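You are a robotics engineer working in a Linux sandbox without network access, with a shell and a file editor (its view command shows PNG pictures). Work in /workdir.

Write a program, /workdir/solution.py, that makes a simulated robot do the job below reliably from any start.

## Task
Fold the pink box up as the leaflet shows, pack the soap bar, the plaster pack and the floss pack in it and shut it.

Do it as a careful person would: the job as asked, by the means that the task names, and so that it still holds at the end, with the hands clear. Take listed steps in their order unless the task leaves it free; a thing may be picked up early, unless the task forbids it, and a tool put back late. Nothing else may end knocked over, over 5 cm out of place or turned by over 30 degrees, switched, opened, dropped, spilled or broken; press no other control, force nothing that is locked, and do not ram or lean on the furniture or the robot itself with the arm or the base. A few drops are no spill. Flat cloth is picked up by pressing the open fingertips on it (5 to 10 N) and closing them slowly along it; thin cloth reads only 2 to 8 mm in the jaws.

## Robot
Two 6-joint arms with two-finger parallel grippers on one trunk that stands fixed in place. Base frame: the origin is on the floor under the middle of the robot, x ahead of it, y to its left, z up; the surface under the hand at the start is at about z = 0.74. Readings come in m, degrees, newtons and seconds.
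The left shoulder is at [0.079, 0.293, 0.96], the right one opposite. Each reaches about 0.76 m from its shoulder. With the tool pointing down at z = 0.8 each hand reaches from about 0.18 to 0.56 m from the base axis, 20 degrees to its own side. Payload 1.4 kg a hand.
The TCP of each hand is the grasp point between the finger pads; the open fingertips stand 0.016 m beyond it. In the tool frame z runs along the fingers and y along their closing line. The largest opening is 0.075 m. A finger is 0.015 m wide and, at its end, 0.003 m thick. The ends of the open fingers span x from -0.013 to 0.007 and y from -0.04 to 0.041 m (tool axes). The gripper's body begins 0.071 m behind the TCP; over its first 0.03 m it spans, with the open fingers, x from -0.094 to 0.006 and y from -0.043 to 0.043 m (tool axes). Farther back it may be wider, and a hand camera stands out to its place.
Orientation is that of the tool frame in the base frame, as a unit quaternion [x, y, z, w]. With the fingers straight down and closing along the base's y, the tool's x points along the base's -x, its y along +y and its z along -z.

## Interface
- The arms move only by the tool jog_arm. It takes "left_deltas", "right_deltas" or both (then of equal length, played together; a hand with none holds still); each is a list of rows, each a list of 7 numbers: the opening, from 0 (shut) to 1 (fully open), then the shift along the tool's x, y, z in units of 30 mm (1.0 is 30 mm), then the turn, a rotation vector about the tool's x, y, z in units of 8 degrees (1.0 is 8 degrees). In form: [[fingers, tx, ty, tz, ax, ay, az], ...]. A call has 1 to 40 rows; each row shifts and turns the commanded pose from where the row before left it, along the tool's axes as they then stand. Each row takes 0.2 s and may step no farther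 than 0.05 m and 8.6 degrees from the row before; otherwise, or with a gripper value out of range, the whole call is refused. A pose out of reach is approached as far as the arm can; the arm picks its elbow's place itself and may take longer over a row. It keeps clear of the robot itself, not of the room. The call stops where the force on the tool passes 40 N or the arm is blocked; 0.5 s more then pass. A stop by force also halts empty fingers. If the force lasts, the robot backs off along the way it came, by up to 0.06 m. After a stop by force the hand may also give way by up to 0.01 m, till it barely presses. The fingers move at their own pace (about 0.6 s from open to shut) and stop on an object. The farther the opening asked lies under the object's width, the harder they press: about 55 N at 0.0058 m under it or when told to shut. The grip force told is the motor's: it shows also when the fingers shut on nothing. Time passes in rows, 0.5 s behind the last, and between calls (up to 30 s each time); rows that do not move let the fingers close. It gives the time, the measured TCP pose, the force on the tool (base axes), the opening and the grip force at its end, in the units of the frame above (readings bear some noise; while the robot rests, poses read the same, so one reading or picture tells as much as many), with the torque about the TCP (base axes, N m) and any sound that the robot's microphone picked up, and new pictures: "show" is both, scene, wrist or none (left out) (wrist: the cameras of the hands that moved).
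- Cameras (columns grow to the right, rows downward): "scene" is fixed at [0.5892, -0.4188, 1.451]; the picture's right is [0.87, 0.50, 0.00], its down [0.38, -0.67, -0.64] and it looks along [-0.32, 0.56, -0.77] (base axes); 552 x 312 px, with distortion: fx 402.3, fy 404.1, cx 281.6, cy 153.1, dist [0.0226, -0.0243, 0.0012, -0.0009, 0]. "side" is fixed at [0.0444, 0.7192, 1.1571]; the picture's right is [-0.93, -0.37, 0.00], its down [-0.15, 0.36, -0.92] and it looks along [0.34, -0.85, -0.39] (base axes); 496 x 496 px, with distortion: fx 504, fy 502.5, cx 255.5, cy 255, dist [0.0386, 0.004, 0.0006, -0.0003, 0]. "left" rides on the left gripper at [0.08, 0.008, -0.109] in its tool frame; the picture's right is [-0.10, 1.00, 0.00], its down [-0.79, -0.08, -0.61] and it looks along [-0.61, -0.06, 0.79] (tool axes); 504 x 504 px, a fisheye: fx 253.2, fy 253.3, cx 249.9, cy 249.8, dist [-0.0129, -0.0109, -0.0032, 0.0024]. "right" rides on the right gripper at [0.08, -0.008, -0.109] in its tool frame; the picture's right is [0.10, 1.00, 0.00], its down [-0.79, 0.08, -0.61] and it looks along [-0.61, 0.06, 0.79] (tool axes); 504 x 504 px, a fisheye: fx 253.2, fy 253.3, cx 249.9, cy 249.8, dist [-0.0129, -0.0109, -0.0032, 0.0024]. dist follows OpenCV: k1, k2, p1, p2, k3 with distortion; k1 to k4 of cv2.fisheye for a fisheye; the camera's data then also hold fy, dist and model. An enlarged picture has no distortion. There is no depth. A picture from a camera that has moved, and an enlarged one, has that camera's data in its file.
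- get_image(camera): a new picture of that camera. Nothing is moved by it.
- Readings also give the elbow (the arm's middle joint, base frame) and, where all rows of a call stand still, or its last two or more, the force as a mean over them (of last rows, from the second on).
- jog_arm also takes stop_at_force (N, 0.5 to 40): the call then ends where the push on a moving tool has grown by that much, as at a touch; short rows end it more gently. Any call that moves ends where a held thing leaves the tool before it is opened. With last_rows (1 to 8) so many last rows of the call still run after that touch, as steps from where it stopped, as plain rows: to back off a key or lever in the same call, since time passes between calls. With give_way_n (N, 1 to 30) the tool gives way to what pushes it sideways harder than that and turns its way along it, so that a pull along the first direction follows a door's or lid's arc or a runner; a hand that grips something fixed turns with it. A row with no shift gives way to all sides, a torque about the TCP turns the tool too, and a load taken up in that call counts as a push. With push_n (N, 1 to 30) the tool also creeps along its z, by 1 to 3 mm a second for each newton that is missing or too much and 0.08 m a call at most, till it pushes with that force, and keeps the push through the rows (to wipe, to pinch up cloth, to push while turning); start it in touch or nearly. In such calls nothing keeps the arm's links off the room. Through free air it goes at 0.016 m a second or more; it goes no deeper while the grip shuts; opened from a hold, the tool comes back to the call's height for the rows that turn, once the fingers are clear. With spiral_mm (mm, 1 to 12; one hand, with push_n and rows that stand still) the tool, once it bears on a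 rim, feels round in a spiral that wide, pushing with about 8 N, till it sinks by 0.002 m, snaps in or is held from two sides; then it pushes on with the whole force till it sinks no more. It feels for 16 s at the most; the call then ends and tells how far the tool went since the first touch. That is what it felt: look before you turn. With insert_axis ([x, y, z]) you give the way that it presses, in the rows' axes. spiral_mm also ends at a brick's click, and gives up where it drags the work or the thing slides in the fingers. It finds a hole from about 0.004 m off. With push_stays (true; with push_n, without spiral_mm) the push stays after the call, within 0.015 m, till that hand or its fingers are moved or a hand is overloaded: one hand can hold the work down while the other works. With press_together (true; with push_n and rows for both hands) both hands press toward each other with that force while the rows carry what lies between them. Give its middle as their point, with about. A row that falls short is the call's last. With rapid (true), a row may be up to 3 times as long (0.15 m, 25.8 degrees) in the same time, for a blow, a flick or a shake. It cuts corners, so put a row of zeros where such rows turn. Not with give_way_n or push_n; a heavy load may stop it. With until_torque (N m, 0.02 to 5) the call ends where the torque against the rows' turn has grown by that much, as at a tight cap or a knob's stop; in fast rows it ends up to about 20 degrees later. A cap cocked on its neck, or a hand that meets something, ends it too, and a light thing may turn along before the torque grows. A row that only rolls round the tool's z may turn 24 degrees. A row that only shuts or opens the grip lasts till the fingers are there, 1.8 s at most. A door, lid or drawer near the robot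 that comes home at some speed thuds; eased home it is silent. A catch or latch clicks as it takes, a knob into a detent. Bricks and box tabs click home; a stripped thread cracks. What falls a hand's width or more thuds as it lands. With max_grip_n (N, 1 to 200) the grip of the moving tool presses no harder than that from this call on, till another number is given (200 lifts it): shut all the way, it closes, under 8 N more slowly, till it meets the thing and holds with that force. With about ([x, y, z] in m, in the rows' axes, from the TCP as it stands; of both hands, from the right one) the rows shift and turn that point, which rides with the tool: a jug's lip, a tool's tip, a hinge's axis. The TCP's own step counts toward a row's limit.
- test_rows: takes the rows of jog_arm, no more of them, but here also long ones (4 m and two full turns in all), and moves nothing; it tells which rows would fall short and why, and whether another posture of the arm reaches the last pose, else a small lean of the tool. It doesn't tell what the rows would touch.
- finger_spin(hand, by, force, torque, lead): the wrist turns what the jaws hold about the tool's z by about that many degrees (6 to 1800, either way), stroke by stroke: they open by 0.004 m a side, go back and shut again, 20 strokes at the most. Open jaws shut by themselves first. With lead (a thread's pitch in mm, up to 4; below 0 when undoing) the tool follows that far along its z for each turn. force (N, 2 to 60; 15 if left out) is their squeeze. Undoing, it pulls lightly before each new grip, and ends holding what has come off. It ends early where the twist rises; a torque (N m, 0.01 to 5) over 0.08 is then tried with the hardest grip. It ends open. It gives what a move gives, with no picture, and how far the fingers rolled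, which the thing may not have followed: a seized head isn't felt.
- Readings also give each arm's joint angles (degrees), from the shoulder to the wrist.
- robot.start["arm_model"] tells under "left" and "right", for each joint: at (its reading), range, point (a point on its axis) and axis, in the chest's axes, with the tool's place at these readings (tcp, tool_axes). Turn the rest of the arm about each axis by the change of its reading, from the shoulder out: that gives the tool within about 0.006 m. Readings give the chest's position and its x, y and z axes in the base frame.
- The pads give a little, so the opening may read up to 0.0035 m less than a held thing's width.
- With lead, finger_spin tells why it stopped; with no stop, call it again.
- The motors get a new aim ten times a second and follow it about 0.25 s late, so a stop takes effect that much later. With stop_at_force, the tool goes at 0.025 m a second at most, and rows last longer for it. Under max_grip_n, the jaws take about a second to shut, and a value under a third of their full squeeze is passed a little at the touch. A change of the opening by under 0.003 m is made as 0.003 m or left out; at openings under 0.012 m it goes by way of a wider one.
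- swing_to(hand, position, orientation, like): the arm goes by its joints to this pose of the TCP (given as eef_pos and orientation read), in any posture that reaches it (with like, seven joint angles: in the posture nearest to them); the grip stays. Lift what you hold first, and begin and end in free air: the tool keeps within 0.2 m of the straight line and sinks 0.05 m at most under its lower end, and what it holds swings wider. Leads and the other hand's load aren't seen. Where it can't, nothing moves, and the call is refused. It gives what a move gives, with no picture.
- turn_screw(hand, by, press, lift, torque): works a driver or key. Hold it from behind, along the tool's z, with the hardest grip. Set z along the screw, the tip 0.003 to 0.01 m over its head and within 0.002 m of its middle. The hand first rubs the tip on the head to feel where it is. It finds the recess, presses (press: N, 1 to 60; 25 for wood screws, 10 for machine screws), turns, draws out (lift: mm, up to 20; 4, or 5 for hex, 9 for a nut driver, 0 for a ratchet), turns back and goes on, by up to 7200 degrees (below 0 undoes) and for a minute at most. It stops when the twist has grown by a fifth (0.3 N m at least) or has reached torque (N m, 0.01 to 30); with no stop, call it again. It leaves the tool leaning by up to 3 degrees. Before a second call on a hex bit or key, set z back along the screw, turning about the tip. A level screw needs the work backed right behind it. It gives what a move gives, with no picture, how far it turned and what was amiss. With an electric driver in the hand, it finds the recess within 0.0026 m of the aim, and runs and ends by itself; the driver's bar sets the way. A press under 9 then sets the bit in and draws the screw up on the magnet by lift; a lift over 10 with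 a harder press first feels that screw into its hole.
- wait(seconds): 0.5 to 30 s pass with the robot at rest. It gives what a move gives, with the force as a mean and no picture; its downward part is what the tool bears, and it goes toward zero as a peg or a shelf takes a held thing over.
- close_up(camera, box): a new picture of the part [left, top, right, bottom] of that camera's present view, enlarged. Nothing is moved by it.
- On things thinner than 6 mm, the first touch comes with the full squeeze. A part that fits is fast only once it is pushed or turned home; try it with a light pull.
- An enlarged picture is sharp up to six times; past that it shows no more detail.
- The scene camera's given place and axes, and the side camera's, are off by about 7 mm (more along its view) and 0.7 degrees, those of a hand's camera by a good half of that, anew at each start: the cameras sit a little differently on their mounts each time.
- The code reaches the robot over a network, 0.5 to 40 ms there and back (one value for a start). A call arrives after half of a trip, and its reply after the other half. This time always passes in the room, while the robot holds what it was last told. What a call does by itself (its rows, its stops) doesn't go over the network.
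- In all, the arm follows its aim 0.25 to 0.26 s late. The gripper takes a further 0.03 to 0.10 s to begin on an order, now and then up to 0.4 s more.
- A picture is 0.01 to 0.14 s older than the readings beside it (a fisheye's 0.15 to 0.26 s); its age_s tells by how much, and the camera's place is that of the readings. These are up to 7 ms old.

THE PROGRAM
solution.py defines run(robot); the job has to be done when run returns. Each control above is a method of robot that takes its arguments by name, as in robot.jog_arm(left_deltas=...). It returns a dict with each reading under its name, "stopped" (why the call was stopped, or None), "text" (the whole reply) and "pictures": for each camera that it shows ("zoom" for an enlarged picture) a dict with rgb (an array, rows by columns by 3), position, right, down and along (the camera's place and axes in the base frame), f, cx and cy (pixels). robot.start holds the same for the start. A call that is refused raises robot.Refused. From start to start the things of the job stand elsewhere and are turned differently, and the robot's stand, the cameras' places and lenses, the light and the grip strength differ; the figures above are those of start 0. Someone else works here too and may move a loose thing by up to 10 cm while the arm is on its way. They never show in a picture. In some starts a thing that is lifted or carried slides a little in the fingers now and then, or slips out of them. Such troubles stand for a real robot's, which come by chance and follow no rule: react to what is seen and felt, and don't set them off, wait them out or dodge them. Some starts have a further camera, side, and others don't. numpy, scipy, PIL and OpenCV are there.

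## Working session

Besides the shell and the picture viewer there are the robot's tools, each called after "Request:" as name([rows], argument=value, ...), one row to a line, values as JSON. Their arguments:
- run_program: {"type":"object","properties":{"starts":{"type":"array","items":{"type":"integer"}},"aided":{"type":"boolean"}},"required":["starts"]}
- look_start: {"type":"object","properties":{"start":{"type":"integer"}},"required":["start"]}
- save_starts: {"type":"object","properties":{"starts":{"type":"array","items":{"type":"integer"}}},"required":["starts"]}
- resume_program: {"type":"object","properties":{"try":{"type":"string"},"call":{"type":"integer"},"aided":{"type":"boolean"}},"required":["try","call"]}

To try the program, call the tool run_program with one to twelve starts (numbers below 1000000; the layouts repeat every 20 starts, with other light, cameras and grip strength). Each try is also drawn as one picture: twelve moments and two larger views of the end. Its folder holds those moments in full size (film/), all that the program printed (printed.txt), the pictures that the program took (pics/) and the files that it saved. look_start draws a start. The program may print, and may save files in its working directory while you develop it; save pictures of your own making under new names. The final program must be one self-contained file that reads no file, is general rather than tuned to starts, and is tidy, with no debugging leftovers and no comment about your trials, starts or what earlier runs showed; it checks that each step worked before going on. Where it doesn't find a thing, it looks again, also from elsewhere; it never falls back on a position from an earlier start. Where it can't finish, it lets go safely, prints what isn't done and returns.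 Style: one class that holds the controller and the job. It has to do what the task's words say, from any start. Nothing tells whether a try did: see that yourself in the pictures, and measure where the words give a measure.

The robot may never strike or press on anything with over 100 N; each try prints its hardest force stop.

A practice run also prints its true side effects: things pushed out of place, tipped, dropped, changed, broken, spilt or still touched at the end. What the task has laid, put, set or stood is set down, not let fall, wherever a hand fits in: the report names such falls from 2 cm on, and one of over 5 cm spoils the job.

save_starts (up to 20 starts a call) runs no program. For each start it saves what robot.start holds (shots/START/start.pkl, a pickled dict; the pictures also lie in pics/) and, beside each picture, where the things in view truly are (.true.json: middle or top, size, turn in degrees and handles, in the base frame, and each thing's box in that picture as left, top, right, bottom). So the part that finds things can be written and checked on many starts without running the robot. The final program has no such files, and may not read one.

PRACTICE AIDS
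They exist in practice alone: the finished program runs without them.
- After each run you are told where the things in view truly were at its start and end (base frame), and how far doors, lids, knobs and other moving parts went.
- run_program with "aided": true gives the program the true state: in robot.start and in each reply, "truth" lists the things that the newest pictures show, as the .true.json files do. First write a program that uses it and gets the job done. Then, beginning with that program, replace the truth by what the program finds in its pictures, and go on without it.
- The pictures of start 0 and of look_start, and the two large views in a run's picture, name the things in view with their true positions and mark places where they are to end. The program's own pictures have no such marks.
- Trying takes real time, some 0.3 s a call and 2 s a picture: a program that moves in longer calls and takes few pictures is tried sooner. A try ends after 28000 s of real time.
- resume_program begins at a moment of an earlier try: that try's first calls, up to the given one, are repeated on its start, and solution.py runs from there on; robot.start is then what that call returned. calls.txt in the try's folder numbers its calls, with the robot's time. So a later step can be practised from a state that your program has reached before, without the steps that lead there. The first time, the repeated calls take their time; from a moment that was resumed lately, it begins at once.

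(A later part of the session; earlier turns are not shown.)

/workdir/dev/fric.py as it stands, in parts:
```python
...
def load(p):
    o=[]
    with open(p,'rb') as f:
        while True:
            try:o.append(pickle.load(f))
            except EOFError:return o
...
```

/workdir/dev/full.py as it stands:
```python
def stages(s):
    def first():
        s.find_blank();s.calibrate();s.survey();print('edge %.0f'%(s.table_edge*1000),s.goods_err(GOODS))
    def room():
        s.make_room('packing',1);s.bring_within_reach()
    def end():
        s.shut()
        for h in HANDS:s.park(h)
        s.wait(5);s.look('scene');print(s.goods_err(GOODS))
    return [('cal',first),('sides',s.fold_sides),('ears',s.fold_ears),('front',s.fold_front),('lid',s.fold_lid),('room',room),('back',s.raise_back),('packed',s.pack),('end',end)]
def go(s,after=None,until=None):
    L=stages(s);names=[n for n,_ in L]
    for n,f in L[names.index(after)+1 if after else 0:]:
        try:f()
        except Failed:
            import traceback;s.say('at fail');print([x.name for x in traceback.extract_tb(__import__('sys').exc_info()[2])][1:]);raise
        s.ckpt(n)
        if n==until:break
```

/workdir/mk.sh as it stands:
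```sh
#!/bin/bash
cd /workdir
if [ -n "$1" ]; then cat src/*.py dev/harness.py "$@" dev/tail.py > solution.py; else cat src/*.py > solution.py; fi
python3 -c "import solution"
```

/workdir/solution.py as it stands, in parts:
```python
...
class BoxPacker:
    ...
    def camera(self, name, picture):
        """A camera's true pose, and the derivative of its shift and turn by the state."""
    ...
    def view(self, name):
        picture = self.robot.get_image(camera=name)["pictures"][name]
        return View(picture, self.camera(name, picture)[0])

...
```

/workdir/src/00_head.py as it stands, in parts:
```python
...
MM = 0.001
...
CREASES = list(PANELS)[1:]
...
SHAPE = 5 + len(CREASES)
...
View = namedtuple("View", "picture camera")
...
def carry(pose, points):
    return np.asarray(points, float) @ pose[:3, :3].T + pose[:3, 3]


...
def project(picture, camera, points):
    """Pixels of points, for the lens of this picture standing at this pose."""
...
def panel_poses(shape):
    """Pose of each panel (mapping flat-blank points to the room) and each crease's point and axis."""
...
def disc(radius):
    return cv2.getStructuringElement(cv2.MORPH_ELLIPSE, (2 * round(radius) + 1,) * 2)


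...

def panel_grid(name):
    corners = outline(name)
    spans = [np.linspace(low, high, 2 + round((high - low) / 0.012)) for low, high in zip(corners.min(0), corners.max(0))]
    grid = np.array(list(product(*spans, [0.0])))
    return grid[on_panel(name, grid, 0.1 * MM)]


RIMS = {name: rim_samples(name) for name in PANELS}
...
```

```bash
cd /workdir; python3 - <<'EOF'
def sub(f,a,b,n=1):
    s=open(f).read();assert s.count(a)>=1,(f,a);open(f,'w').write(s.replace(a,b) if n==0 else s.replace(a,b,n))
sub('src/00_head.py','''def panel_grid(name):''','''def misfit(view, shape):
    """Shares of the box's picture in which card shows beside a box of this shape, and in which the table shows through it."""
    red, green, blue = np.moveaxis(cv2.GaussianBlur(view.picture["rgb"].astype(np.float32), (0, 0), 1), -1, 0)
    pinkness = (red - green) / (red + green + 20)
    pink = (pinkness > 0.07) & (pinkness < 0.35) & (blue > 0.85 * green)
    pale = (pinkness < 0.04) & (green > 0.6 * np.percentile(green, 90))
    inside = np.zeros(pink.shape, np.uint8)
    for name, pose in panel_poses(shape)[0].items():
        cv2.fillPoly(inside, [np.round(project(view.picture, view.camera, carry(pose, RIMS[name][0]))).astype(np.int32)], 1)
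    blobs = cv2.connectedComponents(cv2.morphologyEx(pink.astype(np.uint8), cv2.MORPH_OPEN, disc(2)))[1]
    card = np.isin(blobs, blobs[inside > 0]) & (blobs > 0)
    slack = disc(3 * MM * view.picture["f"] / np.linalg.norm(view.camera[:3, 3] - shape[:3]) + 1)
    return np.array([(card & (cv2.dilate(inside, slack) == 0)).sum(), (pale & (cv2.erode(inside, slack) > 0)).sum()]) / max(inside.sum(), 1)


def panel_grid(name):''')
EOF
./mk.sh; cat > dev/ag2.py <<'EOF'
import pickle,glob,sys,re,numpy as np
sys.path.insert(0,'/workdir')
from solution import *
def mk(d):
    s=object.__new__(BoxPacker);s.__dict__.update({k:(v.copy() if hasattr(v,'copy') else v) for k,v in d.items() if k in('state','covariance','joints','slack','model','chest','mount','reading')});return s
who={int(m[1]):m[2] for m in re.finditer(r'look #(\d+) \w+ (\w+)',open('runs/%s/printed.txt'%sys.argv[1]).read())}
prev=None
for f in sorted(glob.glob('runs/%s/look_*.pkl'%sys.argv[1])):
    d=pickle.load(open(f,'rb'));n=int(f[-7:-4]);out='%d %s %-8s'%(n,d['name'][:1],who[n][:8])
    s=mk(d);s.state=d['after'].copy();v=View(d['picture'],s.camera(d['name'],d['picture'])[0]);sh=s.state[:SHAPE]
    if sys.argv[2]=='m':
        if n%int(sys.argv[3]):continue
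        for mv in [(0,0,0),(0.015,0,0),(-0.015,0,0),(0,0.015,0),(0,-0.015,0),(0.03,0,0),(0,0.03,0),(0,-0.03,0),(0,0.08,0)]:
            q=sh.copy();q[[0,1,3]]+=mv;out+=' |%3.0f %3.0f'%tuple(misfit(v,q)*1000)
        print(out)
    elif prev is not None:
        ch=np.abs(d['true'][5:]-prev[5:]);k=ch.argmax()
        if ch[k]>0.5:
            out+=' %-14s %3.0f'%(CREASES[k],np.degrees(d['true'][5+k]))
            for a in (0,20,40,55,70,80,90,100,120):
                q=sh.copy();q[5+k]=np.radians(a);out+=' |%3.0f %3.0f'%tuple(misfit(v,q)*1000)
            print(out)
    prev=d['true']
EOF
python3 dev/ag2.py 051_start9 m 2; for r in 9 3; do python3 dev/ag2.py 051_start$r a; done
```

```text
18 r calibrat |  0   4 | 27  20 | 19  29 | 18   6 |  2  21 | 89  51 | 53  13 |  9  39 |261  35
20 r calibrat |  0   1 | 30  29 | 38  23 | 66   1 |  0  20 | 86  65 |206   1 |  0  37 |894  12
22 r calibrat |  0   7 | 34  14 |  9  32 |  0   7 |  1   8 |111  31 |  9  10 |  3   9 | 93  25
24 r calibrat |  1   5 |  7  32 | 42   9 |  3   5 |  2   6 | 30  69 | 26   7 |  3   7 |163  19
26 r calibrat |  0   3 | 52   8 |  6  28 | 22   4 |  2  19 |155  29 | 67  10 |  7  46 |283  21
28 s find_tab |  0  64 | 18  73 | 11 101 | 11  81 |  1  75 | 67  97 | 46 100 |  3 106 |165 164
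30 l look_dow |  0   0 | 45  18 | 19  46 |  3  32 | 30   5 |139  62 | 18  77 | 86  22 | 64 199
32 l look_dow |  0   0 | 47  19 | 18  50 | 13  14 | 15  14 |148  57 | 38  39 | 44  37 |133 109
40 r pinch_li |  0   4 | 72   8 |  6  64 | 51   4 |  0  20 |189  20 |135   5 |  0  39 |596  11
56 r overfold |  1   0 |127   0 |  2  94 | 66   0 |  1  38 |336   5 |220   0 |  0 102 |1093   4
82 r pinch_li |  0   4 | 16  57 | 78   7 | 58   4 |  1  42 | 28 113 |147   4 |  2  69 |599   6
100 r overfold |  4   1 |  6  83 |143   1 | 66   1 |  4  32 |  8 179 |198   1 |  4  87 |948   9
128 l fold_ear |  4   0 | 24  46 | 72   2 | 23   2 | 13  12 | 58 109 | 44   7 | 23  29 | 69  36
140 r fold_ear |  1   0 | 29  63 | 77  10 | 93   0 |  2  38 | 77 141 |239   0 |  2  49 |931   7
152 l fold_ear |  4   0 | 77  15 | 20  27 | 21   6 | 10  10 |186  46 | 45  17 | 20  29 | 88  93
270 r make_roo |  2   2 | 16  19 | 51   8 | 58   3 |  3  75 | 49  79 |174   5 |  8 155 |661   7
286 l start_fo | 25   0 |133  12 | 38  46 | 29  67 |124   4 |279  43 | 37 141 |267  13 | 69 315
304 l pinch_li |  1   0 | 31  43 | 77   5 | 11 100 |119   5 | 62 104 | 20 193 |286  16 | 56 350
322 l overfold |  3  23 | 17  42 |100  26 |  7  32 |148  27 | 40  78 | 14 126 |165   8 | 31 439
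348 r make_roo |  0   2 | 13  25 | 41   9 | 57   4 |  1  71 | 47  88 |167   7 |  3 146 |626   9
362 l start_fo |  2   1 | 70  23 | 26  55 | 10  66 |124   6 |193  62 | 21 198 |288  19 | 58 341
382 l crease_o | 23  38 |117  62 | 51 115 | 23  55 | 45   7 |224  93 | 25 169 |164  11 | 34 376
494 l put_in   |  0  13 | 98  25 |  5  64 | 52  16 |  2  47 |224  44 |132  21 | 23 102 |498  45
69 r raise_si near side       78 |  1  66 |  1  78 |  1  72 |  1  53 |  1  15 |  1   0 | 33   0 | 71   0 | 71   0
113 r raise_si far side        78 |  1  97 |  1 100 |  1  81 |  1  50 |  1  13 |  1   1 | 16   1 | 16   1 | 16   1
128 l fold_ear far back ear    95 |  4  15 |  4   0 |  4   0 |  4   0 |  4   0 |  4   0 |  4   0 |  4   0 |  4   0
140 r fold_ear far front ear   95 |  1  20 |  1   0 |  1   0 |  1   0 |  1   0 |  1   0 |  1   0 |  1   0 |  1   0
152 l fold_ear near back ear   93 |  4  10 |  4   0 |  4   0 |  4   0 |  4   0 |  4   0 |  4   0 |  4   0 |  4   0
163 r fold_ear near front ear  94 |  0  27 |  0   2 |  0   1 |  0   1 |  0   1 |  0   1 |  0   1 |  0   1 |  0   1
255 r lock_fro front wall      90 |  0  95 |  0  93 |  0  84 |  0  72 |  0  40 |  0   5 |  0   0 |  0   0 |  0   0
301 l crease_o flap            60 | 26  46 | 25  43 | 24  28 | 23   9 | 44   0 | 91   0 |109   0 |109   1 |110   0
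337 l crease_o far wing        93 |  3  60 |  3  58 |  3  50 | 33  44 |  3  42 |  4  37 |  4  34 |  4  35 |  4  35
382 l crease_o near wing       92 | 21 113 | 21 117 | 21 109 | 21  96 | 22  77 | 22  57 | 23  38 | 29  39 | 33  39
459 r raise_ba back wall       41 | 54   0 | 19   0 |  3   0 |  2   5 |  2  16 |  2  28 |  2  52 | 15  87 | 16 154
71 r raise_si far side        78 |  1  65 |  1  71 |  1  57 |  1  35 |  1  13 |  1   1 | 35   2 | 35   2 | 35   2
123 r raise_si near side       78 |  1  80 |  1  91 |  1  82 |  1  60 |  1  18 |  1   0 | 38   0 | 64   0 | 63   0
138 l fold_ear far back ear    96 | 16  11 | 17   0 | 17   0 | 17   0 | 17   0 | 17   0 | 17   0 | 17   0 | 17   0
150 r fold_ear far front ear   94 | 24  19 | 16   1 | 16   1 | 16   1 | 16   1 | 16   1 | 16   1 | 16   1 | 16   1
162 l fold_ear near back ear   94 |  0  12 |  0   0 |  0   0 |  0   0 |  0   0 |  0   0 |  0   0 |  0   0 |  0   0
174 r fold_ear near front ear  94 |  2  32 |  2   3 |  2   3 |  2   3 |  2   3 |  2   3 |  2   3 |  2   3 |  2   3
278 r lock_fro front wall      90 |  0 106 |  0 106 |  0  98 |  0  87 |  0  46 |  0   7 |  0   0 |  0   0 |  0   0
322 l crease_o flap            63 | 15  46 | 14  45 | 14  29 | 13  11 | 19   0 | 67   0 | 88   0 | 88   1 | 88   0
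357 l crease_o far wing        94 |  0  52 |  0  48 |  0  38 |  0  36 |  0  36 |  0  33 |  0  31 |  0  32 |  0  32
420 l crease_o near wing       95 | 14 112 | 14 117 | 14 109 | 14  97 | 14  78 | 15  59 | 15  37 | 17  37 | 20  37
454 r raise_ba back wall       41 | 35   0 |  8   0 |  0   0 |  0   9 |  0  23 |  0  34 |  5  57 |  9  92 |  7 165
```

```bash
cd /workdir && wc -l src/*.py dev/full.py && cat src/00_head.py
```

```text
  387 src/00_head.py
  296 src/10_arm.py
  163 src/20_see.py
  204 src/25_find.py
  307 src/30_fold.py
  130 src/40_lid.py
  115 src/45_pack.py
   18 dev/full.py
 1620 total
"""Fold a roll-end postal box from its flat blank, pack three things in it and shut it.

Box frame: origin on the table under the middle of the base, y toward the lid, x toward the side that lies
farther from the robot. It is left-handed where the lid lies to the robot's right, so that the same moves
serve with the hands' parts swapped. Places in the box frame and openings are in mm, the room is in metres.
"""
from collections import namedtuple
from itertools import product

import cv2
import numpy as np
from scipy.ndimage import map_coordinates
from scipy.spatial.transform import Rotation

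MM = 0.001
HANDS = ("left", "right")
JOINTS = [0, 1, 3, 4, 5, 6]
OPENING = 75
CARD = 3 * MM
X, Y, UP = np.eye(3)
SIDE, END = {1: "far", -1: "near"}, {1: "back", -1: "front"}
COMPLIANCE = 1.1 / np.array([80, 80, 80, 10, 10, 10])


def mirrored(points):
    return [(-x, y) for x, y in reversed(points)]


def symmetric(half):
    return half + mirrored(half)


def blank_panels():
    """Name: (parent, point on the crease, crease direction, outline), in mm on the flat blank."""
    side = [(86.5, -78.3), (135.4, -78.3), (135.4, 78.3), (86.5, 78.3)]
    front_ear = [(89.5, -137.7), (123.2, -137.7), (133.4, -118), (133.4, -78.3), (89.5, -78.3)]
    back_ear = [(89.5, 78.3), (133.4, 78.3), (133.4, 113.7), (123, 133.7), (89.5, 133.7)]
    wing = [(82.2, 136), (92.6, 139.5), (105.3, 151.3), (114.3, 164.6), (122.8, 181.6), (122.8, 260), (82.2, 277.3)]
    inner = [(29.5, -184.2), (32.5, -187.2), (62.5, -187.2), (65.5, -184.2), (80.7, -184.2), (83.5, -137.3)]
    return {
        "base": (None, (0, 0), (1, 0), symmetric([(86.5, -81.6), (86.5, 81.6)])),
        "far side": ("base", (86.5, 0), (0, -1), side),
        "near side": ("base", (-86.5, 0), (0, 1), mirrored(side)),
        "far front ear": ("far side", (0, -78.3), (-1, 0), front_ear),
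        "near front ear": ("near side", (0, -78.3), (-1, 0), mirrored(front_ear)),
        "far back ear": ("far side", (0, 78.3), (1, 0), back_ear),
        "near back ear": ("near side", (0, 78.3), (1, 0), mirrored(back_ear)),
        "front wall": ("base", (0, -81.6), (-1, 0), symmetric([(88, -130.6), (88, -81.6)])),
        "wall top": ("front wall", (0, -130.6), (-1, 0), symmetric([(83.5, -137.3), (83.5, -130.6)])),
        "inner wall": ("wall top", (0, -137.3), (-1, 0), symmetric(inner)),
        "back wall": ("base", (0, 81.6), (1, 0), symmetric([(86.5, 81.6), (86.5, 130.7)])),
        "lid": ("back wall", (0, 130.7), (1, 0), symmetric([(82.2, 130.7), (82.2, 283.6)])),
        "far wing": ("lid", (82.2, 0), (0, -1), wing),
        "near wing": ("lid", (-82.2, 0), (0, 1), mirrored(wing)),
        "flap": ("lid", (0, 283.6), (1, 0), symmetric([(76.7, 283.6), (65.2, 324)])),
    }


PANELS = blank_panels()
CREASES = list(PANELS)[1:]

# Length, width and height of the things to pack, and their places in the box (mm).
GOODS = {"soap bar": (78, 50, 20), "plaster pack": (70, 46, 19), "floss pack": (56, 48, 18)}
SLOTS = {"soap bar": (0, 41), "plaster pack": (-30, -26), "floss pack": (39, -25)}
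TABLE = 0.74
TIP = np.array([2, 0, 15.5])
ROBOT_PLATE = np.array(list(product([0.15, 0.17], np.arange(-0.45, 0.45, 0.015), [0.8, 0.83, 0.853])))

# Where the box best stands for a stage of the work (m; y counts toward its lid), the rectangles that have to be free
# of things then, and the points that have to be over the table and at least so far (m) from the robot.
Stage = namedtuple("Stage", "x y footprint outposts")
TRAY, FLAT_FRONT = [(-90, -90), (92, 325)], [(-90, -188), (92, 0)]
FLAT_SIDE, FLAT_WING = [(0, -138), (150, 134)], [(0, 136), (123, 277)]
NEAR_WALL, NEAR_EDGE = [((-95, -80), 0.2), ((-95, 80), 0.2)], [((-139, -55), 0.212)]
STAGES = {
    "blank": Stage(0.39, -0.03, [TRAY, FLAT_FRONT, FLAT_WING, FLAT_SIDE], NEAR_WALL + NEAR_EDGE),
    "far side": Stage(0.365, -0.03, [TRAY, FLAT_FRONT, FLAT_WING, FLAT_SIDE], NEAR_WALL),
    "near side": Stage(0.365, -0.03, [TRAY, FLAT_FRONT, FLAT_WING], NEAR_WALL + NEAR_EDGE),
    "far wing": Stage(0.36, -0.09, [TRAY, FLAT_WING, [(0, 205), (145, 250)]], NEAR_WALL),
    "near wing": Stage(0.38, -0.09, [TRAY], NEAR_WALL + [((-127, 228), 0.25)]),
    "packing": Stage(0.36, -0.04, [TRAY, [(0, -90), (115, 250)]], NEAR_WALL + [((0, 0), 0.34), ((0, 300), 0.335)]),
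}

# Fingertip paths that fold the front: y and z (mm), the hand's lean and roll, its opening, and its push along y and z (N).
HOOK = [(-165, 28, 0, 40, 0, 0.7, 0.7), (-156, 49, 0, 20, 0, 1.5, 0.5), (-137, 66, 0, -5, 0, 2.5, -0.5), (-119, 68, 0, -28, 0, 3.5, -2),
        (-103, 61, 0, -28, 0, 3.5, -2.5), (-97, 57, 0, -25, 0, 3, -3)]
RAISE = [(-150, 5, 0, 55, 75, 0, 0), (-128, 6, 0, 55, 75, 0.5, 1), (-119, 18, 0, 56, 75, 1.5, 2.5), (-111, 27, 0, 58, 75, 2, 2),
         (-101, 33, 0, 58, 75, 3, 1.5), (-90, 37, 0, 58, 75, 3.5, 0), (-81, 37, 0, 58, 75, 4, -1.5)]
PRESS = [(-83, 35, 0, 52, 56, 3.5, -2), (-83, 35, 0, 40, 50, 2.5, -3), (-83, 35, 0, 28, 45, 1.5, -5), (-83, 35, 0, 20, 42, 1, -6),
         (-83, 34, 0, 11, 40, 0.5, -7)]
SQUEEZE = [(-83, 27, -6, 0, 36, 1, -3), (-83, 26, -16, 1, 26, 1, -3), (-83, 24, -24, 1, 15, 0, -3)]

# Places in the estimator's state: the box, its creases, then the errors of each arm and fixed camera.
BOX, HANDED = slice(0, 4), 4
FOLD = {name: 5 + i for i, name in enumerate(CREASES)}
SHAPE = 5 + len(CREASES)
ARM_PRIOR = {
    "zero": [0.015, 0.015, 0.015, 0.02, 0.02, 0.05],
    "gain": [0.01] * 6,
    "sag": [0.0, 0.0015, 0.0015, 0.008, 0.01, 0.0],
    "play": [0.002, 0.001, 0.001, 0.002, 0.002, 0.003],
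    "local": [0.002, 0.002, 0.003, 0.004, 0.004, 0.004],
    "foot": [0.002] * 3 + [0.004] * 3,
    "mount": [0.003] * 3 + [0.005] * 3,
}
ARM_SIZE = 6 * len(ARM_PRIOR)
ARM = {hand: {kind: slice(SHAPE + i * ARM_SIZE + 6 * j, SHAPE + i * ARM_SIZE + 6 * j + 6)
              for j, kind in enumerate(ARM_PRIOR)} for i, hand in enumerate(HANDS)}
FIXED = {name: slice(SHAPE + 2 * ARM_SIZE + 6 * i, SHAPE + 2 * ARM_SIZE + 6 * i + 6)
         for i, name in enumerate(("scene", "side"))}
STATES = SHAPE + 2 * ARM_SIZE + 12


# A true tool pose, an opening, and the (force, point) pairs that the hand is to press with there.
Aim = namedtuple("Aim", "pose width pushes")

# A picture and the true pose of its camera.
View = namedtuple("View", "picture camera")


class Failed(Exception):
    """A step of the job could not be done."""


def unit(v):
    return np.asarray(v, float) / np.linalg.norm(v)


def skew(v):
    return np.array([[0, -v[2], v[1]], [v[2], 0, -v[0]], [-v[1], v[0], 0]])


def exp_turn(vector):
    """Rotation matrix of a rotation vector in radians."""
    return cv2.Rodrigues(np.asarray(vector, float))[0]


def log_turn(matrix):
    return Rotation.from_matrix(matrix).as_rotvec()


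def turn(axis, degrees):
    return exp_turn(unit(axis) * np.radians(degrees))


def frame(position, rotation):
    pose = np.eye(4)
    pose[:3, :3], pose[:3, 3] = rotation, position
    return pose


def nudge(six):
    return frame(six[:3], exp_turn(six[3:]))


def carry(pose, points):
    return np.asarray(points, float) @ pose[:3, :3].T + pose[:3, 3]


def between(a, b, share):
    rotation = a[:3, :3] @ exp_turn(share * log_turn(a[:3, :3].T @ b[:3, :3]))
    return frame(a[:3, 3] + share * (b[:3, 3] - a[:3, 3]), rotation)


def gap(a, b):
    """Distance and angle between two poses."""
    return np.linalg.norm(a[:3, 3] - b[:3, 3]), np.degrees(np.linalg.norm(log_turn(a[:3, :3].T @ b[:3, :3])))


def stance(yaw=0, lean=0, roll=0):
    """Tool axes. At yaw 0 the jaws close along y, lean points the fingers toward x and roll toward y."""
    return turn(UP, yaw) @ turn(X, roll) @ turn(Y, -lean) @ np.diag([-1.0, 1.0, -1.0])


def drawn_back(aim, back, up=0):
    """The aim, drawn back along the fingers and lifted (mm), without its pushes."""
    return Aim(frame(up * MM * UP, np.eye(3)) @ aim.pose @ frame(-back * MM * UP, np.eye(3)), aim.width, ())


def outside(points, low, high):
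    """How far the nearest of the points lies outside a block; below 0 if one lies in it."""
    return np.maximum(np.subtract(low, points), np.subtract(points, high)).max(-1).min()


def polar(degrees):
    return np.cos(np.radians(degrees)), np.sin(np.radians(degrees))


def given_camera(picture):
    axes = np.array([picture["right"], picture["down"], picture["along"]]).T
    return frame(picture["position"], Rotation.from_matrix(axes).as_matrix())


def project(picture, camera, points):
    """Pixels of points, for the lens of this picture standing at this pose."""
    x, y, z = np.moveaxis((points - camera[:3, 3]) @ camera[:3, :3], -1, 0)
    k = picture.get("dist")
    if picture.get("model") == "fisheye":
        radius = np.hypot(x, y) + 1e-12
        angle = np.arctan2(radius, z)
        scale = angle * np.polyval([k[3], k[2], k[1], k[0], 1], np.minimum(angle, 1.2) ** 2) / radius
        x, y = x * scale, y * scale
    else:
        x, y = x / np.maximum(z, MM), y / np.maximum(z, MM)
        if k is not None:
            r2 = np.minimum(x * x + y * y, 1.0)
            scale = np.polyval([k[4], k[1], k[0], 1], r2)
            x, y = (x * scale + 2 * k[2] * x * y + k[3] * (r2 + 2 * x * x),
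                    y * scale + 2 * k[3] * x * y + k[2] * (r2 + 2 * y * y))
    return np.stack([picture["cx"] + picture["f"] * x, picture["cy"] + picture.get("fy", picture["f"]) * y], -1)


def sample(image, pixels):
    return map_coordinates(image, [pixels[..., 1], pixels[..., 0]], order=1, cval=np.nan)


def box_frame(shape):
    return frame(shape[:3], exp_turn(UP * shape[3]) @ np.diag([np.sign(shape[HANDED]), 1, 1]))


def panel_poses(shape):
    """Pose of each panel (mapping flat-blank points to the room) and each crease's point and axis."""
    poses = {"base": box_frame(shape) @ frame(UP * CARD / 2, np.eye(3))}
    axes = {}
    for name in CREASES:
        parent, point, direction, _ = PANELS[name]
        point, direction = np.array([*point, 0]) * MM, np.array([*direction, 0.0])
        rotation = exp_turn(direction * shape[FOLD[name]])
        poses[name] = poses[parent] @ frame(point - rotation @ point, rotation)
        axes[name] = carry(poses[parent], point), poses[parent][:3, :3] @ direction * np.sign(shape[HANDED])
    return poses, axes


def crease_of(name):
    """A point on a panel's crease and the way out from it to the panel's edge, on the flat blank."""
    _, point, direction, _ = PANELS[name]
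    return np.array([*point, 0.0]), np.cross(UP, [*direction, 0.0])


def outline(name):
    return np.array(PANELS[name][3], float) * MM


def on_panel(name, points, margin=0.0):
    """Whether flat-blank points lie on the panel's convex hull, widened by the margin."""
    corners = cv2.convexHull(outline(name).astype(np.float32))[:, 0].astype(float)
    along = np.roll(corners, -1, 0) - corners
    outward = np.c_[along[:, 1], -along[:, 0]] / np.linalg.norm(along, axis=1)[:, None]
    return (points[..., :2] @ outward.T - (corners * outward).sum(1) < margin).all(-1)


def rim_samples(name, step=5 * MM):
    """Points along a panel's outline, their outward normals, and the panel (or "") creased on there."""
    corners = outline(name)
    relatives = [other for other in PANELS if PANELS[other][0] == name or other == PANELS[name][0]]
    points, normals = [], []
    for a, b in zip(corners, np.roll(corners, -1, 0)):
        length = np.linalg.norm(b - a)
        if length > 10 * MM:
            count = max(1, round((length - 5 * MM) / step))
            along = (b - a) / length
            for distance in 2.5 * MM + (np.arange(count) + 0.5) / count * (length - 5 * MM):
                points.append([*(a + along * distance), 0])
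                normals.append([along[1], -along[0], 0])
    points, normals = np.array(points), np.array(normals)
    joined = np.full(len(points), "", object)
    for other in relatives:
        joined[on_panel(other, points + 0.5 * MM * normals)] = other
    return points, normals, joined


def overhead(view, middle, cells, step):
    """The view as seen from straight above, on a square grid of a level plane; rows go along x. Black where unseen."""
    offsets = np.arange(-cells, cells + 1) * step
    points = np.stack(np.meshgrid(offsets, offsets, [0.0], indexing="ij"), -1)[:, :, 0] + middle
    pixels = project(view.picture, view.camera, points).astype(np.float32)
    return cv2.remap(view.picture["rgb"], pixels[..., 0], pixels[..., 1], cv2.INTER_LINEAR).astype(np.float32)


def shadow(view, faces, middle, cells, step):
    """The cells of such a grid that the faces (polygons in the room) hide from the view."""
    eye, hidden = view.camera[:3, 3], np.zeros((2 * cells + 1,) * 2, np.uint8)
    for face in faces:
        reach = 1 / np.maximum((eye[2] - face[:, 2:]) / (eye[2] - middle[2]), 0.25)
        corners = (eye + (face - eye) * reach - middle)[:, 1::-1] / step + cells
        cv2.fillPoly(hidden, [np.round(corners * 16).astype(np.int32)], 1, shift=4)
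    return hidden


def balanced(rgb):
    """Colours as shares of those of the pale table nearby."""
    light = rgb.mean(-1)
    pale = (np.ptp(rgb, axis=-1) < 0.2 * light) & (light > 0.55 * np.percentile(light, 90))
    if pale.sum() < 50:
        return rgb / 180
    typical = np.median(rgb[pale], axis=0)
    pale &= np.ptp(rgb / typical, axis=-1) < 0.07 * light / typical.mean()
    small = cv2.resize(np.dstack([rgb, np.ones_like(light)]) * pale[..., None], (24, 24), interpolation=cv2.INTER_AREA)
    near = cv2.resize(cv2.GaussianBlur(small, (0, 0), 1.2), light.shape[::-1]) + 0.01 * np.r_[typical, 1]
    return (rgb * near[..., 3:] / near[..., :3]).astype(np.float32)


def disc(radius):
    return cv2.getStructuringElement(cv2.MORPH_ELLIPSE, (2 * round(radius) + 1,) * 2)


def likeness(name, rgb, step):
    """Two layers of an overhead picture: how much it looks like the named thing, and like what that stands on."""
    red, green, blue = np.moveaxis(balanced(rgb), -1, 0)
    total = red + green + blue + 0.1
    pink = ((red - green) / total > 0.055) & ((red - green) / total < 0.3) & (blue > 0.9 * green) & (total > 0.4)
    like, ground = pink, total > 1.5
    if name in GOODS:
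        like = {"soap bar": (green - blue) / total > 0.14,
                "plaster pack": (red - np.maximum(green, blue)) / total > 0.22,
                "floss pack": (blue > red) & (blue > 1.08) | ((blue - red) / total > 0.03) & (blue > 0.7)}[name]
        like = cv2.morphologyEx((like & (total > 0.3)).astype(np.uint8), cv2.MORPH_CLOSE, disc(5 * MM / step))
        for blob in cv2.findContours(like, cv2.RETR_EXTERNAL, cv2.CHAIN_APPROX_SIMPLE)[0]:
            if max(cv2.minAreaRect(blob)[1]) * step < 0.11:
                cv2.fillConvexPoly(like, cv2.convexHull(blob), 1)
        ground = pink | ground & (np.abs(red - blue) / total < 0.12)
    return np.dstack([np.where(like, 1, -1.0 * (total > 1.5)), np.where(like, -1, ground)]).astype(np.float32)


def match(name, views, faces_at, middle, yaws, span, radius, step):
    """How well a thing's shadow fits its colour, for each yaw and each shift from the middle by up to span.

    Each view that shows the thing wholly adds about 1 there.
    """
    cells = round(radius / step)
    scores = np.zeros((len(yaws),) + (2 * round(span / step) + 1,) * 2, np.float32)
    for view in views:
        layers = likeness(name, overhead(view, middle, cells + round(span / step), step), step)
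        for score, yaw in zip(scores, yaws):
            inside = shadow(view, faces_at(yaw), middle, cells, step)
            ring = cv2.dilate(inside, disc(9 * MM / step)) - inside
            pattern = np.dstack([part / max(part.sum(), 1) / 2 for part in (inside, ring)])
            score += cv2.matchTemplate(layers, pattern.astype(np.float32), cv2.TM_CCORR)
    return scores


def best_match(scores, middle, yaws, step):
    """The best place (x, y, yaw) of a match, and its score."""
    turned, row, column = np.unravel_index(scores.argmax(), scores.shape)
    return np.r_[middle[:2] + (np.array([row, column]) - scores.shape[1] // 2) * step, yaws[turned]], float(scores.max())


def block_faces(name, place, table):
    """The faces that show a thing's colour: of the white floss pack only the top does."""
    length, width, height = np.multiply(GOODS[name], MM)
    ring = np.array([(1, 1, 0), (-1, 1, 0), (-1, -1, 0), (1, -1, 0)]) * (length / 2, width / 2, 0)
    low = carry(frame([*place[:2], table], exp_turn(UP * place[2])), ring)
    high = low + height * UP
    sides = [np.array([low[i - 1], low[i], high[i], high[i - 1]]) for i in range(4)]
    return [high] + sides * (name != "floss pack")


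def box_faces(shape):
    return [carry(pose, np.c_[outline(name), np.zeros(len(outline(name)))]) for name, pose in panel_poses(shape)[0].items()]


def misfit(view, shape):
    """Shares of the box's picture in which card shows beside a box of this shape, and in which the table shows through it."""
    red, green, blue = np.moveaxis(cv2.GaussianBlur(view.picture["rgb"].astype(np.float32), (0, 0), 1), -1, 0)
    pinkness = (red - green) / (red + green + 20)
    pink = (pinkness > 0.07) & (pinkness < 0.35) & (blue > 0.85 * green)
    pale = (pinkness < 0.04) & (green > 0.6 * np.percentile(green, 90))
    inside = np.zeros(pink.shape, np.uint8)
    for name, pose in panel_poses(shape)[0].items():
        cv2.fillPoly(inside, [np.round(project(view.picture, view.camera, carry(pose, RIMS[name][0]))).astype(np.int32)], 1)
    blobs = cv2.connectedComponents(cv2.morphologyEx(pink.astype(np.uint8), cv2.MORPH_OPEN, disc(2)))[1]
    card = np.isin(blobs, blobs[inside > 0]) & (blobs > 0)
    slack = disc(3 * MM * view.picture["f"] / np.linalg.norm(view.camera[:3, 3] - shape[:3]) + 1)
    return np.array([(card & (cv2.dilate(inside, slack) == 0)).sum(), (pale & (cv2.erode(inside, slack) > 0)).sum()]) / max(inside.sum(), 1)


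def panel_grid(name):
    corners = outline(name)
    spans = [np.linspace(low, high, 2 + round((high - low) / 0.012)) for low, high in zip(corners.min(0), corners.max(0))]
    grid = np.array(list(product(*spans, [0.0])))
    return grid[on_panel(name, grid, 0.1 * MM)]


RIMS = {name: rim_samples(name) for name in PANELS}
GRIDS = {name: np.vstack([panel_grid(name), RIMS[name][0]]) for name in PANELS}
```

```bash
cd /workdir && cat src/10_arm.py
```

```text
class BoxPacker:
    """Controller for the two arms, estimator of the box and of the arms' errors, and the job itself."""

    def __init__(self, robot):
        self.robot = robot
        self.reading = robot.start
        self.model = robot.start["arm_model"]
        self.chest = frame(robot.start["chest position"], np.array(robot.start["chest axes"]).T)
        self.command = {hand: self.read_pose(hand) for hand in HANDS}
        self.opening = {hand: OPENING for hand in HANDS}
        self.joints = {hand: self.read_joints(hand) for hand in HANDS}
        self.slack = {hand: np.zeros(6) for hand in HANDS}
        self.mount = {hand: np.linalg.inv(self.read_pose(hand)) @ given_camera(robot.start["pictures"][hand])
                      for hand in HANDS}
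        self.adrift, self.clicks = set(), 0
        self.goods, self.packed = {}, {}
        self.table_edge, self.row_end = None, None
        self.state = np.zeros(STATES)
        spread = np.zeros(STATES)
        spread[BOX] = 0.01, 0.01, 0.003, 0.03
        for hand in HANDS:
            for kind, values in ARM_PRIOR.items():
                spread[ARM[hand][kind]] = values
        for place in FIXED.values():
            spread[place] = [0.006] * 3 + [0.01] * 3
        self.covariance = np.diag(spread ** 2)

    # ---------------------------------------------------------------- kinematics

    def read_pose(self, hand):
        return frame(self.reading[hand + "_eef_pos"], Rotation.from_quat(self.reading[hand + "_orientation"]).as_matrix())

    def read_joints(self, hand):
        return np.radians(self.reading[hand + "_joint angles"])[JOINTS]

    def forward(self, hand, joints):
        """Tool pose, and a point on and the direction of each joint's axis."""
        model = self.model[hand]
        pose, points, axes = self.chest, [], []
        for angle, j in zip(joints, JOINTS):
            point, axis = np.array(model["point"][j]), unit(model["axis"][j])
            points.append(carry(pose, point))
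            axes.append(pose[:3, :3] @ axis)
            rotation = exp_turn(axis * (angle - np.radians(model["at"][j])))
            pose = pose @ frame(point - rotation @ point, rotation)
        return pose @ frame(model["tcp"], np.array(model["tool_axes"]).T), np.array(points), np.array(axes)

    def inverse(self, hand, pose, seed):
        """Joint angles near the seed that give the pose; None where there are none."""
        joints = np.array(seed)
        for _ in range(25):
            now, points, axes = self.forward(hand, joints)
            miss = np.r_[pose[:3, 3] - now[:3, 3], log_turn(pose[:3, :3] @ now[:3, :3].T)]
            if np.abs(miss).max() < 2e-4:
                return joints
            jacobian = np.vstack([np.cross(axes, now[:3, 3] - points).T, axes.T])
            step = np.linalg.solve(jacobian.T @ jacobian + 1e-5 * np.eye(6), jacobian.T @ miss)
            joints = joints + step * min(1.0, 0.5 / np.abs(step).max())
        return None

    def joint_room(self, hand, joints):
        """Degrees left to the nearest joint limit; the stretched elbow counts as one."""
        if joints is None:
            return -90.0
        low, high = np.array(self.model[hand]["range"], float)[JOINTS].T
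        low[2] = max(low[2], 20.0)
        return min((np.degrees(joints) - low).min(), (high - np.degrees(joints)).min())

    def error_factors(self, hand, joints):
        """What each kind of joint error is multiplied by in this posture."""
        tool, points, axes = self.forward(hand, joints)
        masses = [(1.4, points[1:3].mean(0)), (1.0, points[2:4].mean(0)), (0.45, points[4]), (0.4, points[5]),
                  (0.7, carry(tool, [-0.04, 0, -0.1]))]
        torque = np.array([sum(mass * 9.81 * np.cross(UP, centre - points[j]) @ axes[j]
                               for mass, centre in masses[max(j - 1, 0):]) for j in range(6)])
        middle = np.radians([35, 35, 90, 35, 90, 0])
        return {"zero": np.ones(6), "gain": joints - middle, "sag": torque - [0, 10, 5, 0, 0, 0],
                "play": self.slack[hand], "local": np.ones(6)}

    def true_tool(self, hand, joints, about=None):
        """Where the tool truly is at these joint readings.

        With about (a point in the tool frame) also the derivative of its shift and turn by the state.
        """
        places, factors = ARM[hand], self.error_factors(hand, joints)
        tool, points, axes = self.forward(hand, joints + sum(self.state[places[k]] * f for k, f in factors.items()))
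        foot = frame(points[0], np.eye(3))
        tool = foot @ nudge(self.state[places["foot"]]) @ np.linalg.inv(foot) @ tool
        if about is None:
            return tool
        point = carry(tool, about)
        by_joint = np.vstack([np.cross(axes, point - points).T, axes.T])
        derivative = np.zeros((6, STATES))
        for kind, factor in factors.items():
            derivative[:, places[kind]] = by_joint * factor
        derivative[:, places["foot"]] = np.block([[np.eye(3), -skew(point - points[0])], [np.zeros((3, 3)), np.eye(3)]])
        return tool, derivative

    def tool(self, hand):
        return self.true_tool(hand, self.joints[hand])

    def as_read(self, hand, pose, seed):
        """The reading, and its joint angles, at which the tool truly stands at this pose."""
        aim, joints = pose, seed
        for _ in range(2):
            joints = self.inverse(hand, aim, joints)
            if joints is None:
                return aim, None
            aim = pose @ np.linalg.inv(self.true_tool(hand, joints)) @ self.forward(hand, joints)[0]
        return aim, self.inverse(hand, aim, joints)

    def travelled(self, hand, joints):
        """Note a change of posture: the gears' play goes to one side, and local errors are forgotten."""
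        change = joints - self.joints[hand]
        self.joints[hand] = joints
        self.slack[hand] = np.clip(self.slack[hand] - change / 0.005, -1, 1)
        place, keep = ARM[hand]["local"], np.exp(-np.linalg.norm(change) / 1.0)
        self.state[place] *= keep
        self.covariance[place] *= keep
        self.covariance[:, place] *= keep
        self.covariance[place, place] += np.diag((1 - keep ** 2) * np.square(ARM_PRIOR["local"]))

    def reach(self, hand, pose):
        """Joint angles for a true pose, whatever the arm's present posture; None where there are none."""
        foot = self.forward(hand, self.joints[hand])[1][0]
        bearing = np.arctan2(pose[1, 3] - foot[1], pose[0, 3] - foot[0])
        twist = (bearing - np.arctan2(-pose[1, 0], -pose[0, 0]) + np.pi) % (2 * np.pi) - np.pi
        side = 1 if hand == "right" else -1
        joints = self.as_read(hand, pose, [side * bearing, 0.6, 1.6, 0.6, 1.6, side * twist])[1]
        return joints if self.joint_room(hand, joints) > 2 else None

    def leaning(self, hand, pose):
        """The pose, leaned away from the arm's foot by as little as brings it within reach."""
        across = np.cross(pose[:3, 3] - self.forward(hand, self.joints[hand])[1][0], UP)
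        for lean in (0, 5, 10, 15, 20, 25, 30, 40, 50, -10, -20):
            leaned = frame(pose[:3, 3], turn(across, lean) @ pose[:3, :3])
            if self.reach(hand, leaned) is not None:
                return leaned
        raise Failed(f"the {hand} arm cannot reach {np.round(pose[:3, 3], 3).tolist()}")

    def adapted(self, hand, aim):
        """The aim, leaned if the arm cannot get there from its present posture."""
        joints = self.as_read(hand, aim.pose, self.joints[hand])[1]
        return aim if self.joint_room(hand, joints) > 1 else aim._replace(pose=self.leaning(hand, aim.pose))

    # ---------------------------------------------------------------- motion

    def take_reading(self, reply):
        self.reading = reply
        self.clicks += reply.get("heard", "").count("click")
        for hand in HANDS:
            joints = self.inverse(hand, self.read_pose(hand), self.read_joints(hand))
            self.travelled(hand, self.read_joints(hand) if joints is None else joints)

    def wait(self, seconds):
        self.take_reading(self.robot.wait(seconds=seconds))

    def jog(self, steps, **options):
        """Command each hand's list of (pose as read, opening), one a row. Returns whether all rows ran."""
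        for first in range(0, len(next(iter(steps.values()))), 40):
            rows = {hand: [] for hand in steps}
            for hand in steps:
                for pose, width in steps[hand][first:first + 40]:
                    step = np.linalg.inv(self.command[hand]) @ pose
                    shift, twist = step[:3, 3], log_turn(step[:3, :3])
                    rows[hand].append([float(v) for v in (width / OPENING, *(shift / 0.03), *(np.degrees(twist) / 8))])
                    self.command[hand], self.opening[hand] = self.command[hand] @ nudge(np.r_[shift, twist]), width
            reply = self.robot.jog_arm(**{hand + "_deltas": rows[hand] for hand in steps}, **options)
            self.take_reading(reply)
            if reply["stopped"] or "out of reach" in reply["text"]:
                halted = HANDS if reply["stopped"] else steps
                self.command.update({hand: self.read_pose(hand) for hand in halted})
                self.adrift |= set(halted)
                return False
        return True

    def swing(self, hand, pose):
        """Go by the joints to a true pose in free air; this also makes the commanded pose known again after a stop."""
        pose, joints = self.as_read(hand, pose, self.reach(hand, pose))
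        self.take_reading(self.robot.swing_to(hand=hand, position=pose[:3, 3].tolist(), like=np.insert(np.degrees(joints), 2, 0).tolist(),
                                              orientation=Rotation.from_matrix(pose[:3, :3]).as_quat().tolist()))
        self.command[hand] = pose
        self.adrift.discard(hand)

    def command_for(self, hand, aim):
        """The command under which the soft joints come to rest at the aim, pressing as it asks."""
        pose, joints = self.as_read(hand, aim.pose, self.joints[hand])
        if self.joint_room(hand, joints) < 0.5:
            raise Failed(f"the {hand} arm cannot reach {np.round(aim.pose[:3, 3], 3).tolist()}")
        self.travelled(hand, joints)
        if not aim.pushes:
            return pose
        _, points, axes = self.forward(hand, joints)
        torque = sum(np.cross(axes, point - points) @ force for force, point in aim.pushes)
        return self.forward(hand, joints + torque * COMPLIANCE)[0]

    def move_both(self, plans, pace=30, **options):
        """Take the hands through their aims together, along straight lines, by at most pace (mm) a row."""
        steps = {hand: [(self.command[hand], self.opening[hand])] for hand in plans}
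        for aims in zip(*plans.values()):
            legs = {hand: (*steps[hand][-1], self.command_for(hand, aim), aim.width) for hand, aim in zip(plans, aims)}
            gaps = np.array([gap(start, end) for start, _, end, _ in legs.values()])
            count = max(1, int(np.ceil((gaps / [pace * MM, 8]).max())))
            for hand, (start, first, end, last) in legs.items():
                steps[hand] += [(between(start, end, share), last if min(first, last) == 0 else first + share * (last - first))
                                for share in np.arange(1, count + 1) / count]
        return self.jog({hand: rows[1:] for hand, rows in steps.items()}, **options)

    def move(self, hand, aims, pace=30, **options):
        return self.move_both({hand: aims}, pace, **options)

    def insist(self, hand, aim):
        """Go to the aim, although card that gives way between the fingers stops the arm."""
        for _ in range(8):
            if self.move(hand, [aim], 5):
                return True
            if "held thing" not in self.reading["text"]:
                break
        return False

    def settle(self, hand, aim, within=0.7 * MM):
        """Work against the joints' friction until the tool rests at the aim."""
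        for _ in range(3):
            miss = aim.pose[:3, 3] - self.tool(hand)[:3, 3]
            if np.linalg.norm(miss) < within:
                return
            shifted = frame(np.clip(miss, -6 * MM, 6 * MM), np.eye(3)) @ self.command[hand]
            self.jog({hand: [(shifted, self.opening[hand])]})

    def follow(self, hand, aims, pace=6):
        """Go through the aims one by one, making up at each for what the load held the tool back at the last."""
        offset = np.zeros(3)
        for aim in aims:
            self.move(hand, [aim._replace(pose=frame(offset, np.eye(3)) @ aim.pose)], pace)
            offset = np.clip(offset + 0.7 * (aim.pose[:3, 3] - self.tool(hand)[:3, 3]), -15 * MM, 15 * MM)

    def jaws(self, hand, width, force=200):
        """Open or shut the fingers, squeezing with no more than the force. Returns the opening reached."""
        self.jog({hand: [(self.command[hand], width)]}, max_grip_n=force)
        return self.width(hand)

    def width(self, hand):
        return self.reading[hand + "_width"] / MM

    def raised(self, hand, pose, height):
        rise = max(0.0, self.state[2] + height * MM - pose[2, 3])
        return self.leaning(hand, frame(UP * rise, np.eye(3)) @ pose)

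    def travel(self, hand, aim, height=120):
        """Go up to the height, across by the joints, and down to the aim."""
        start, end = self.raised(hand, self.tool(hand), height), self.raised(hand, aim.pose, height)
        if hand in self.adrift:
            self.move(hand, [Aim(start, self.opening[hand], ())], 45)
            self.swing(hand, start)
        first, last = self.reach(hand, start), self.reach(hand, end)
        count = max(1, int(np.ceil(np.abs(last - first).max() / 0.25)))
        across = [self.true_tool(hand, first + (last - first) * k / count) for k in range(1, count + 1)]
        aims = [Aim(start, self.opening[hand], ())] + [Aim(pose, aim.width, ()) for pose in across] + [aim]
        if not self.move(hand, aims, 45):
            raise Failed(f"the {hand} arm was stopped on its way")

    def ease(self, hand, rise=0, back=0):
        """Stop pressing where the hand now is, then lift it and draw its fingers back along their length (mm)."""
        here = drawn_back(Aim(self.tool(hand), self.opening[hand], ()), 0, 0.15 * np.clip(self.reading[hand + "_force"][2], 0, 25))
        aims = [here] + [drawn_back(here, back, rise)] * bool(rise or back)
        self.move(hand, [self.adapted(hand, aim) for aim in aims], 20)

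    def park(self, hand, height=120):
        side = 1 if hand == "left" else -1
        pose = frame([0.29, side * 0.36, self.state[2] + 0.24], stance(-side * 45, 5))
        if hand in self.adrift or gap(self.tool(hand), pose)[0] > 0.03:
            self.travel(hand, Aim(pose, self.opening[hand], ()), height)

    def aim(self, point, axes, width=0, finger=0, force=None, other_force=None):
        """Aim that puts a fingertip (1 or -1; 0 for their middle) at a point of the box frame.

        That fingertip presses with the force, and the opposite one with the other force.
        """
        box, point = box_frame(self.state), np.array(point, float)
        tip = TIP + finger * width / 2 * Y
        pose = box @ frame((point - axes @ tip) * MM, axes) @ np.diag([1, np.sign(self.state[HANDED]), 1, 1])
        places = (force, point), (other_force, point - axes[:, 1] * finger * width)
        return Aim(pose, width, [(box[:3, :3] @ push, carry(box, at * MM)) for push, at in places if push is not None])

    def hand_at(self, end):
        """The hand on the side of the box's lid (1) or of its front (-1)."""
        return "left" if end * np.cos(self.state[3]) > 0 else "right"

    def within_reach(self, hand, aims):
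        return all(self.reach(hand, aim.pose) is not None for aim in aims)

    def fingertip(self, hand, finger=0):
        """Where a fingertip is in the box frame."""
        tip = (TIP + np.sign(self.state[HANDED]) * finger * self.width(hand) / 2 * Y) * MM
        return carry(np.linalg.inv(box_frame(self.state)) @ self.tool(hand), tip) / MM
```

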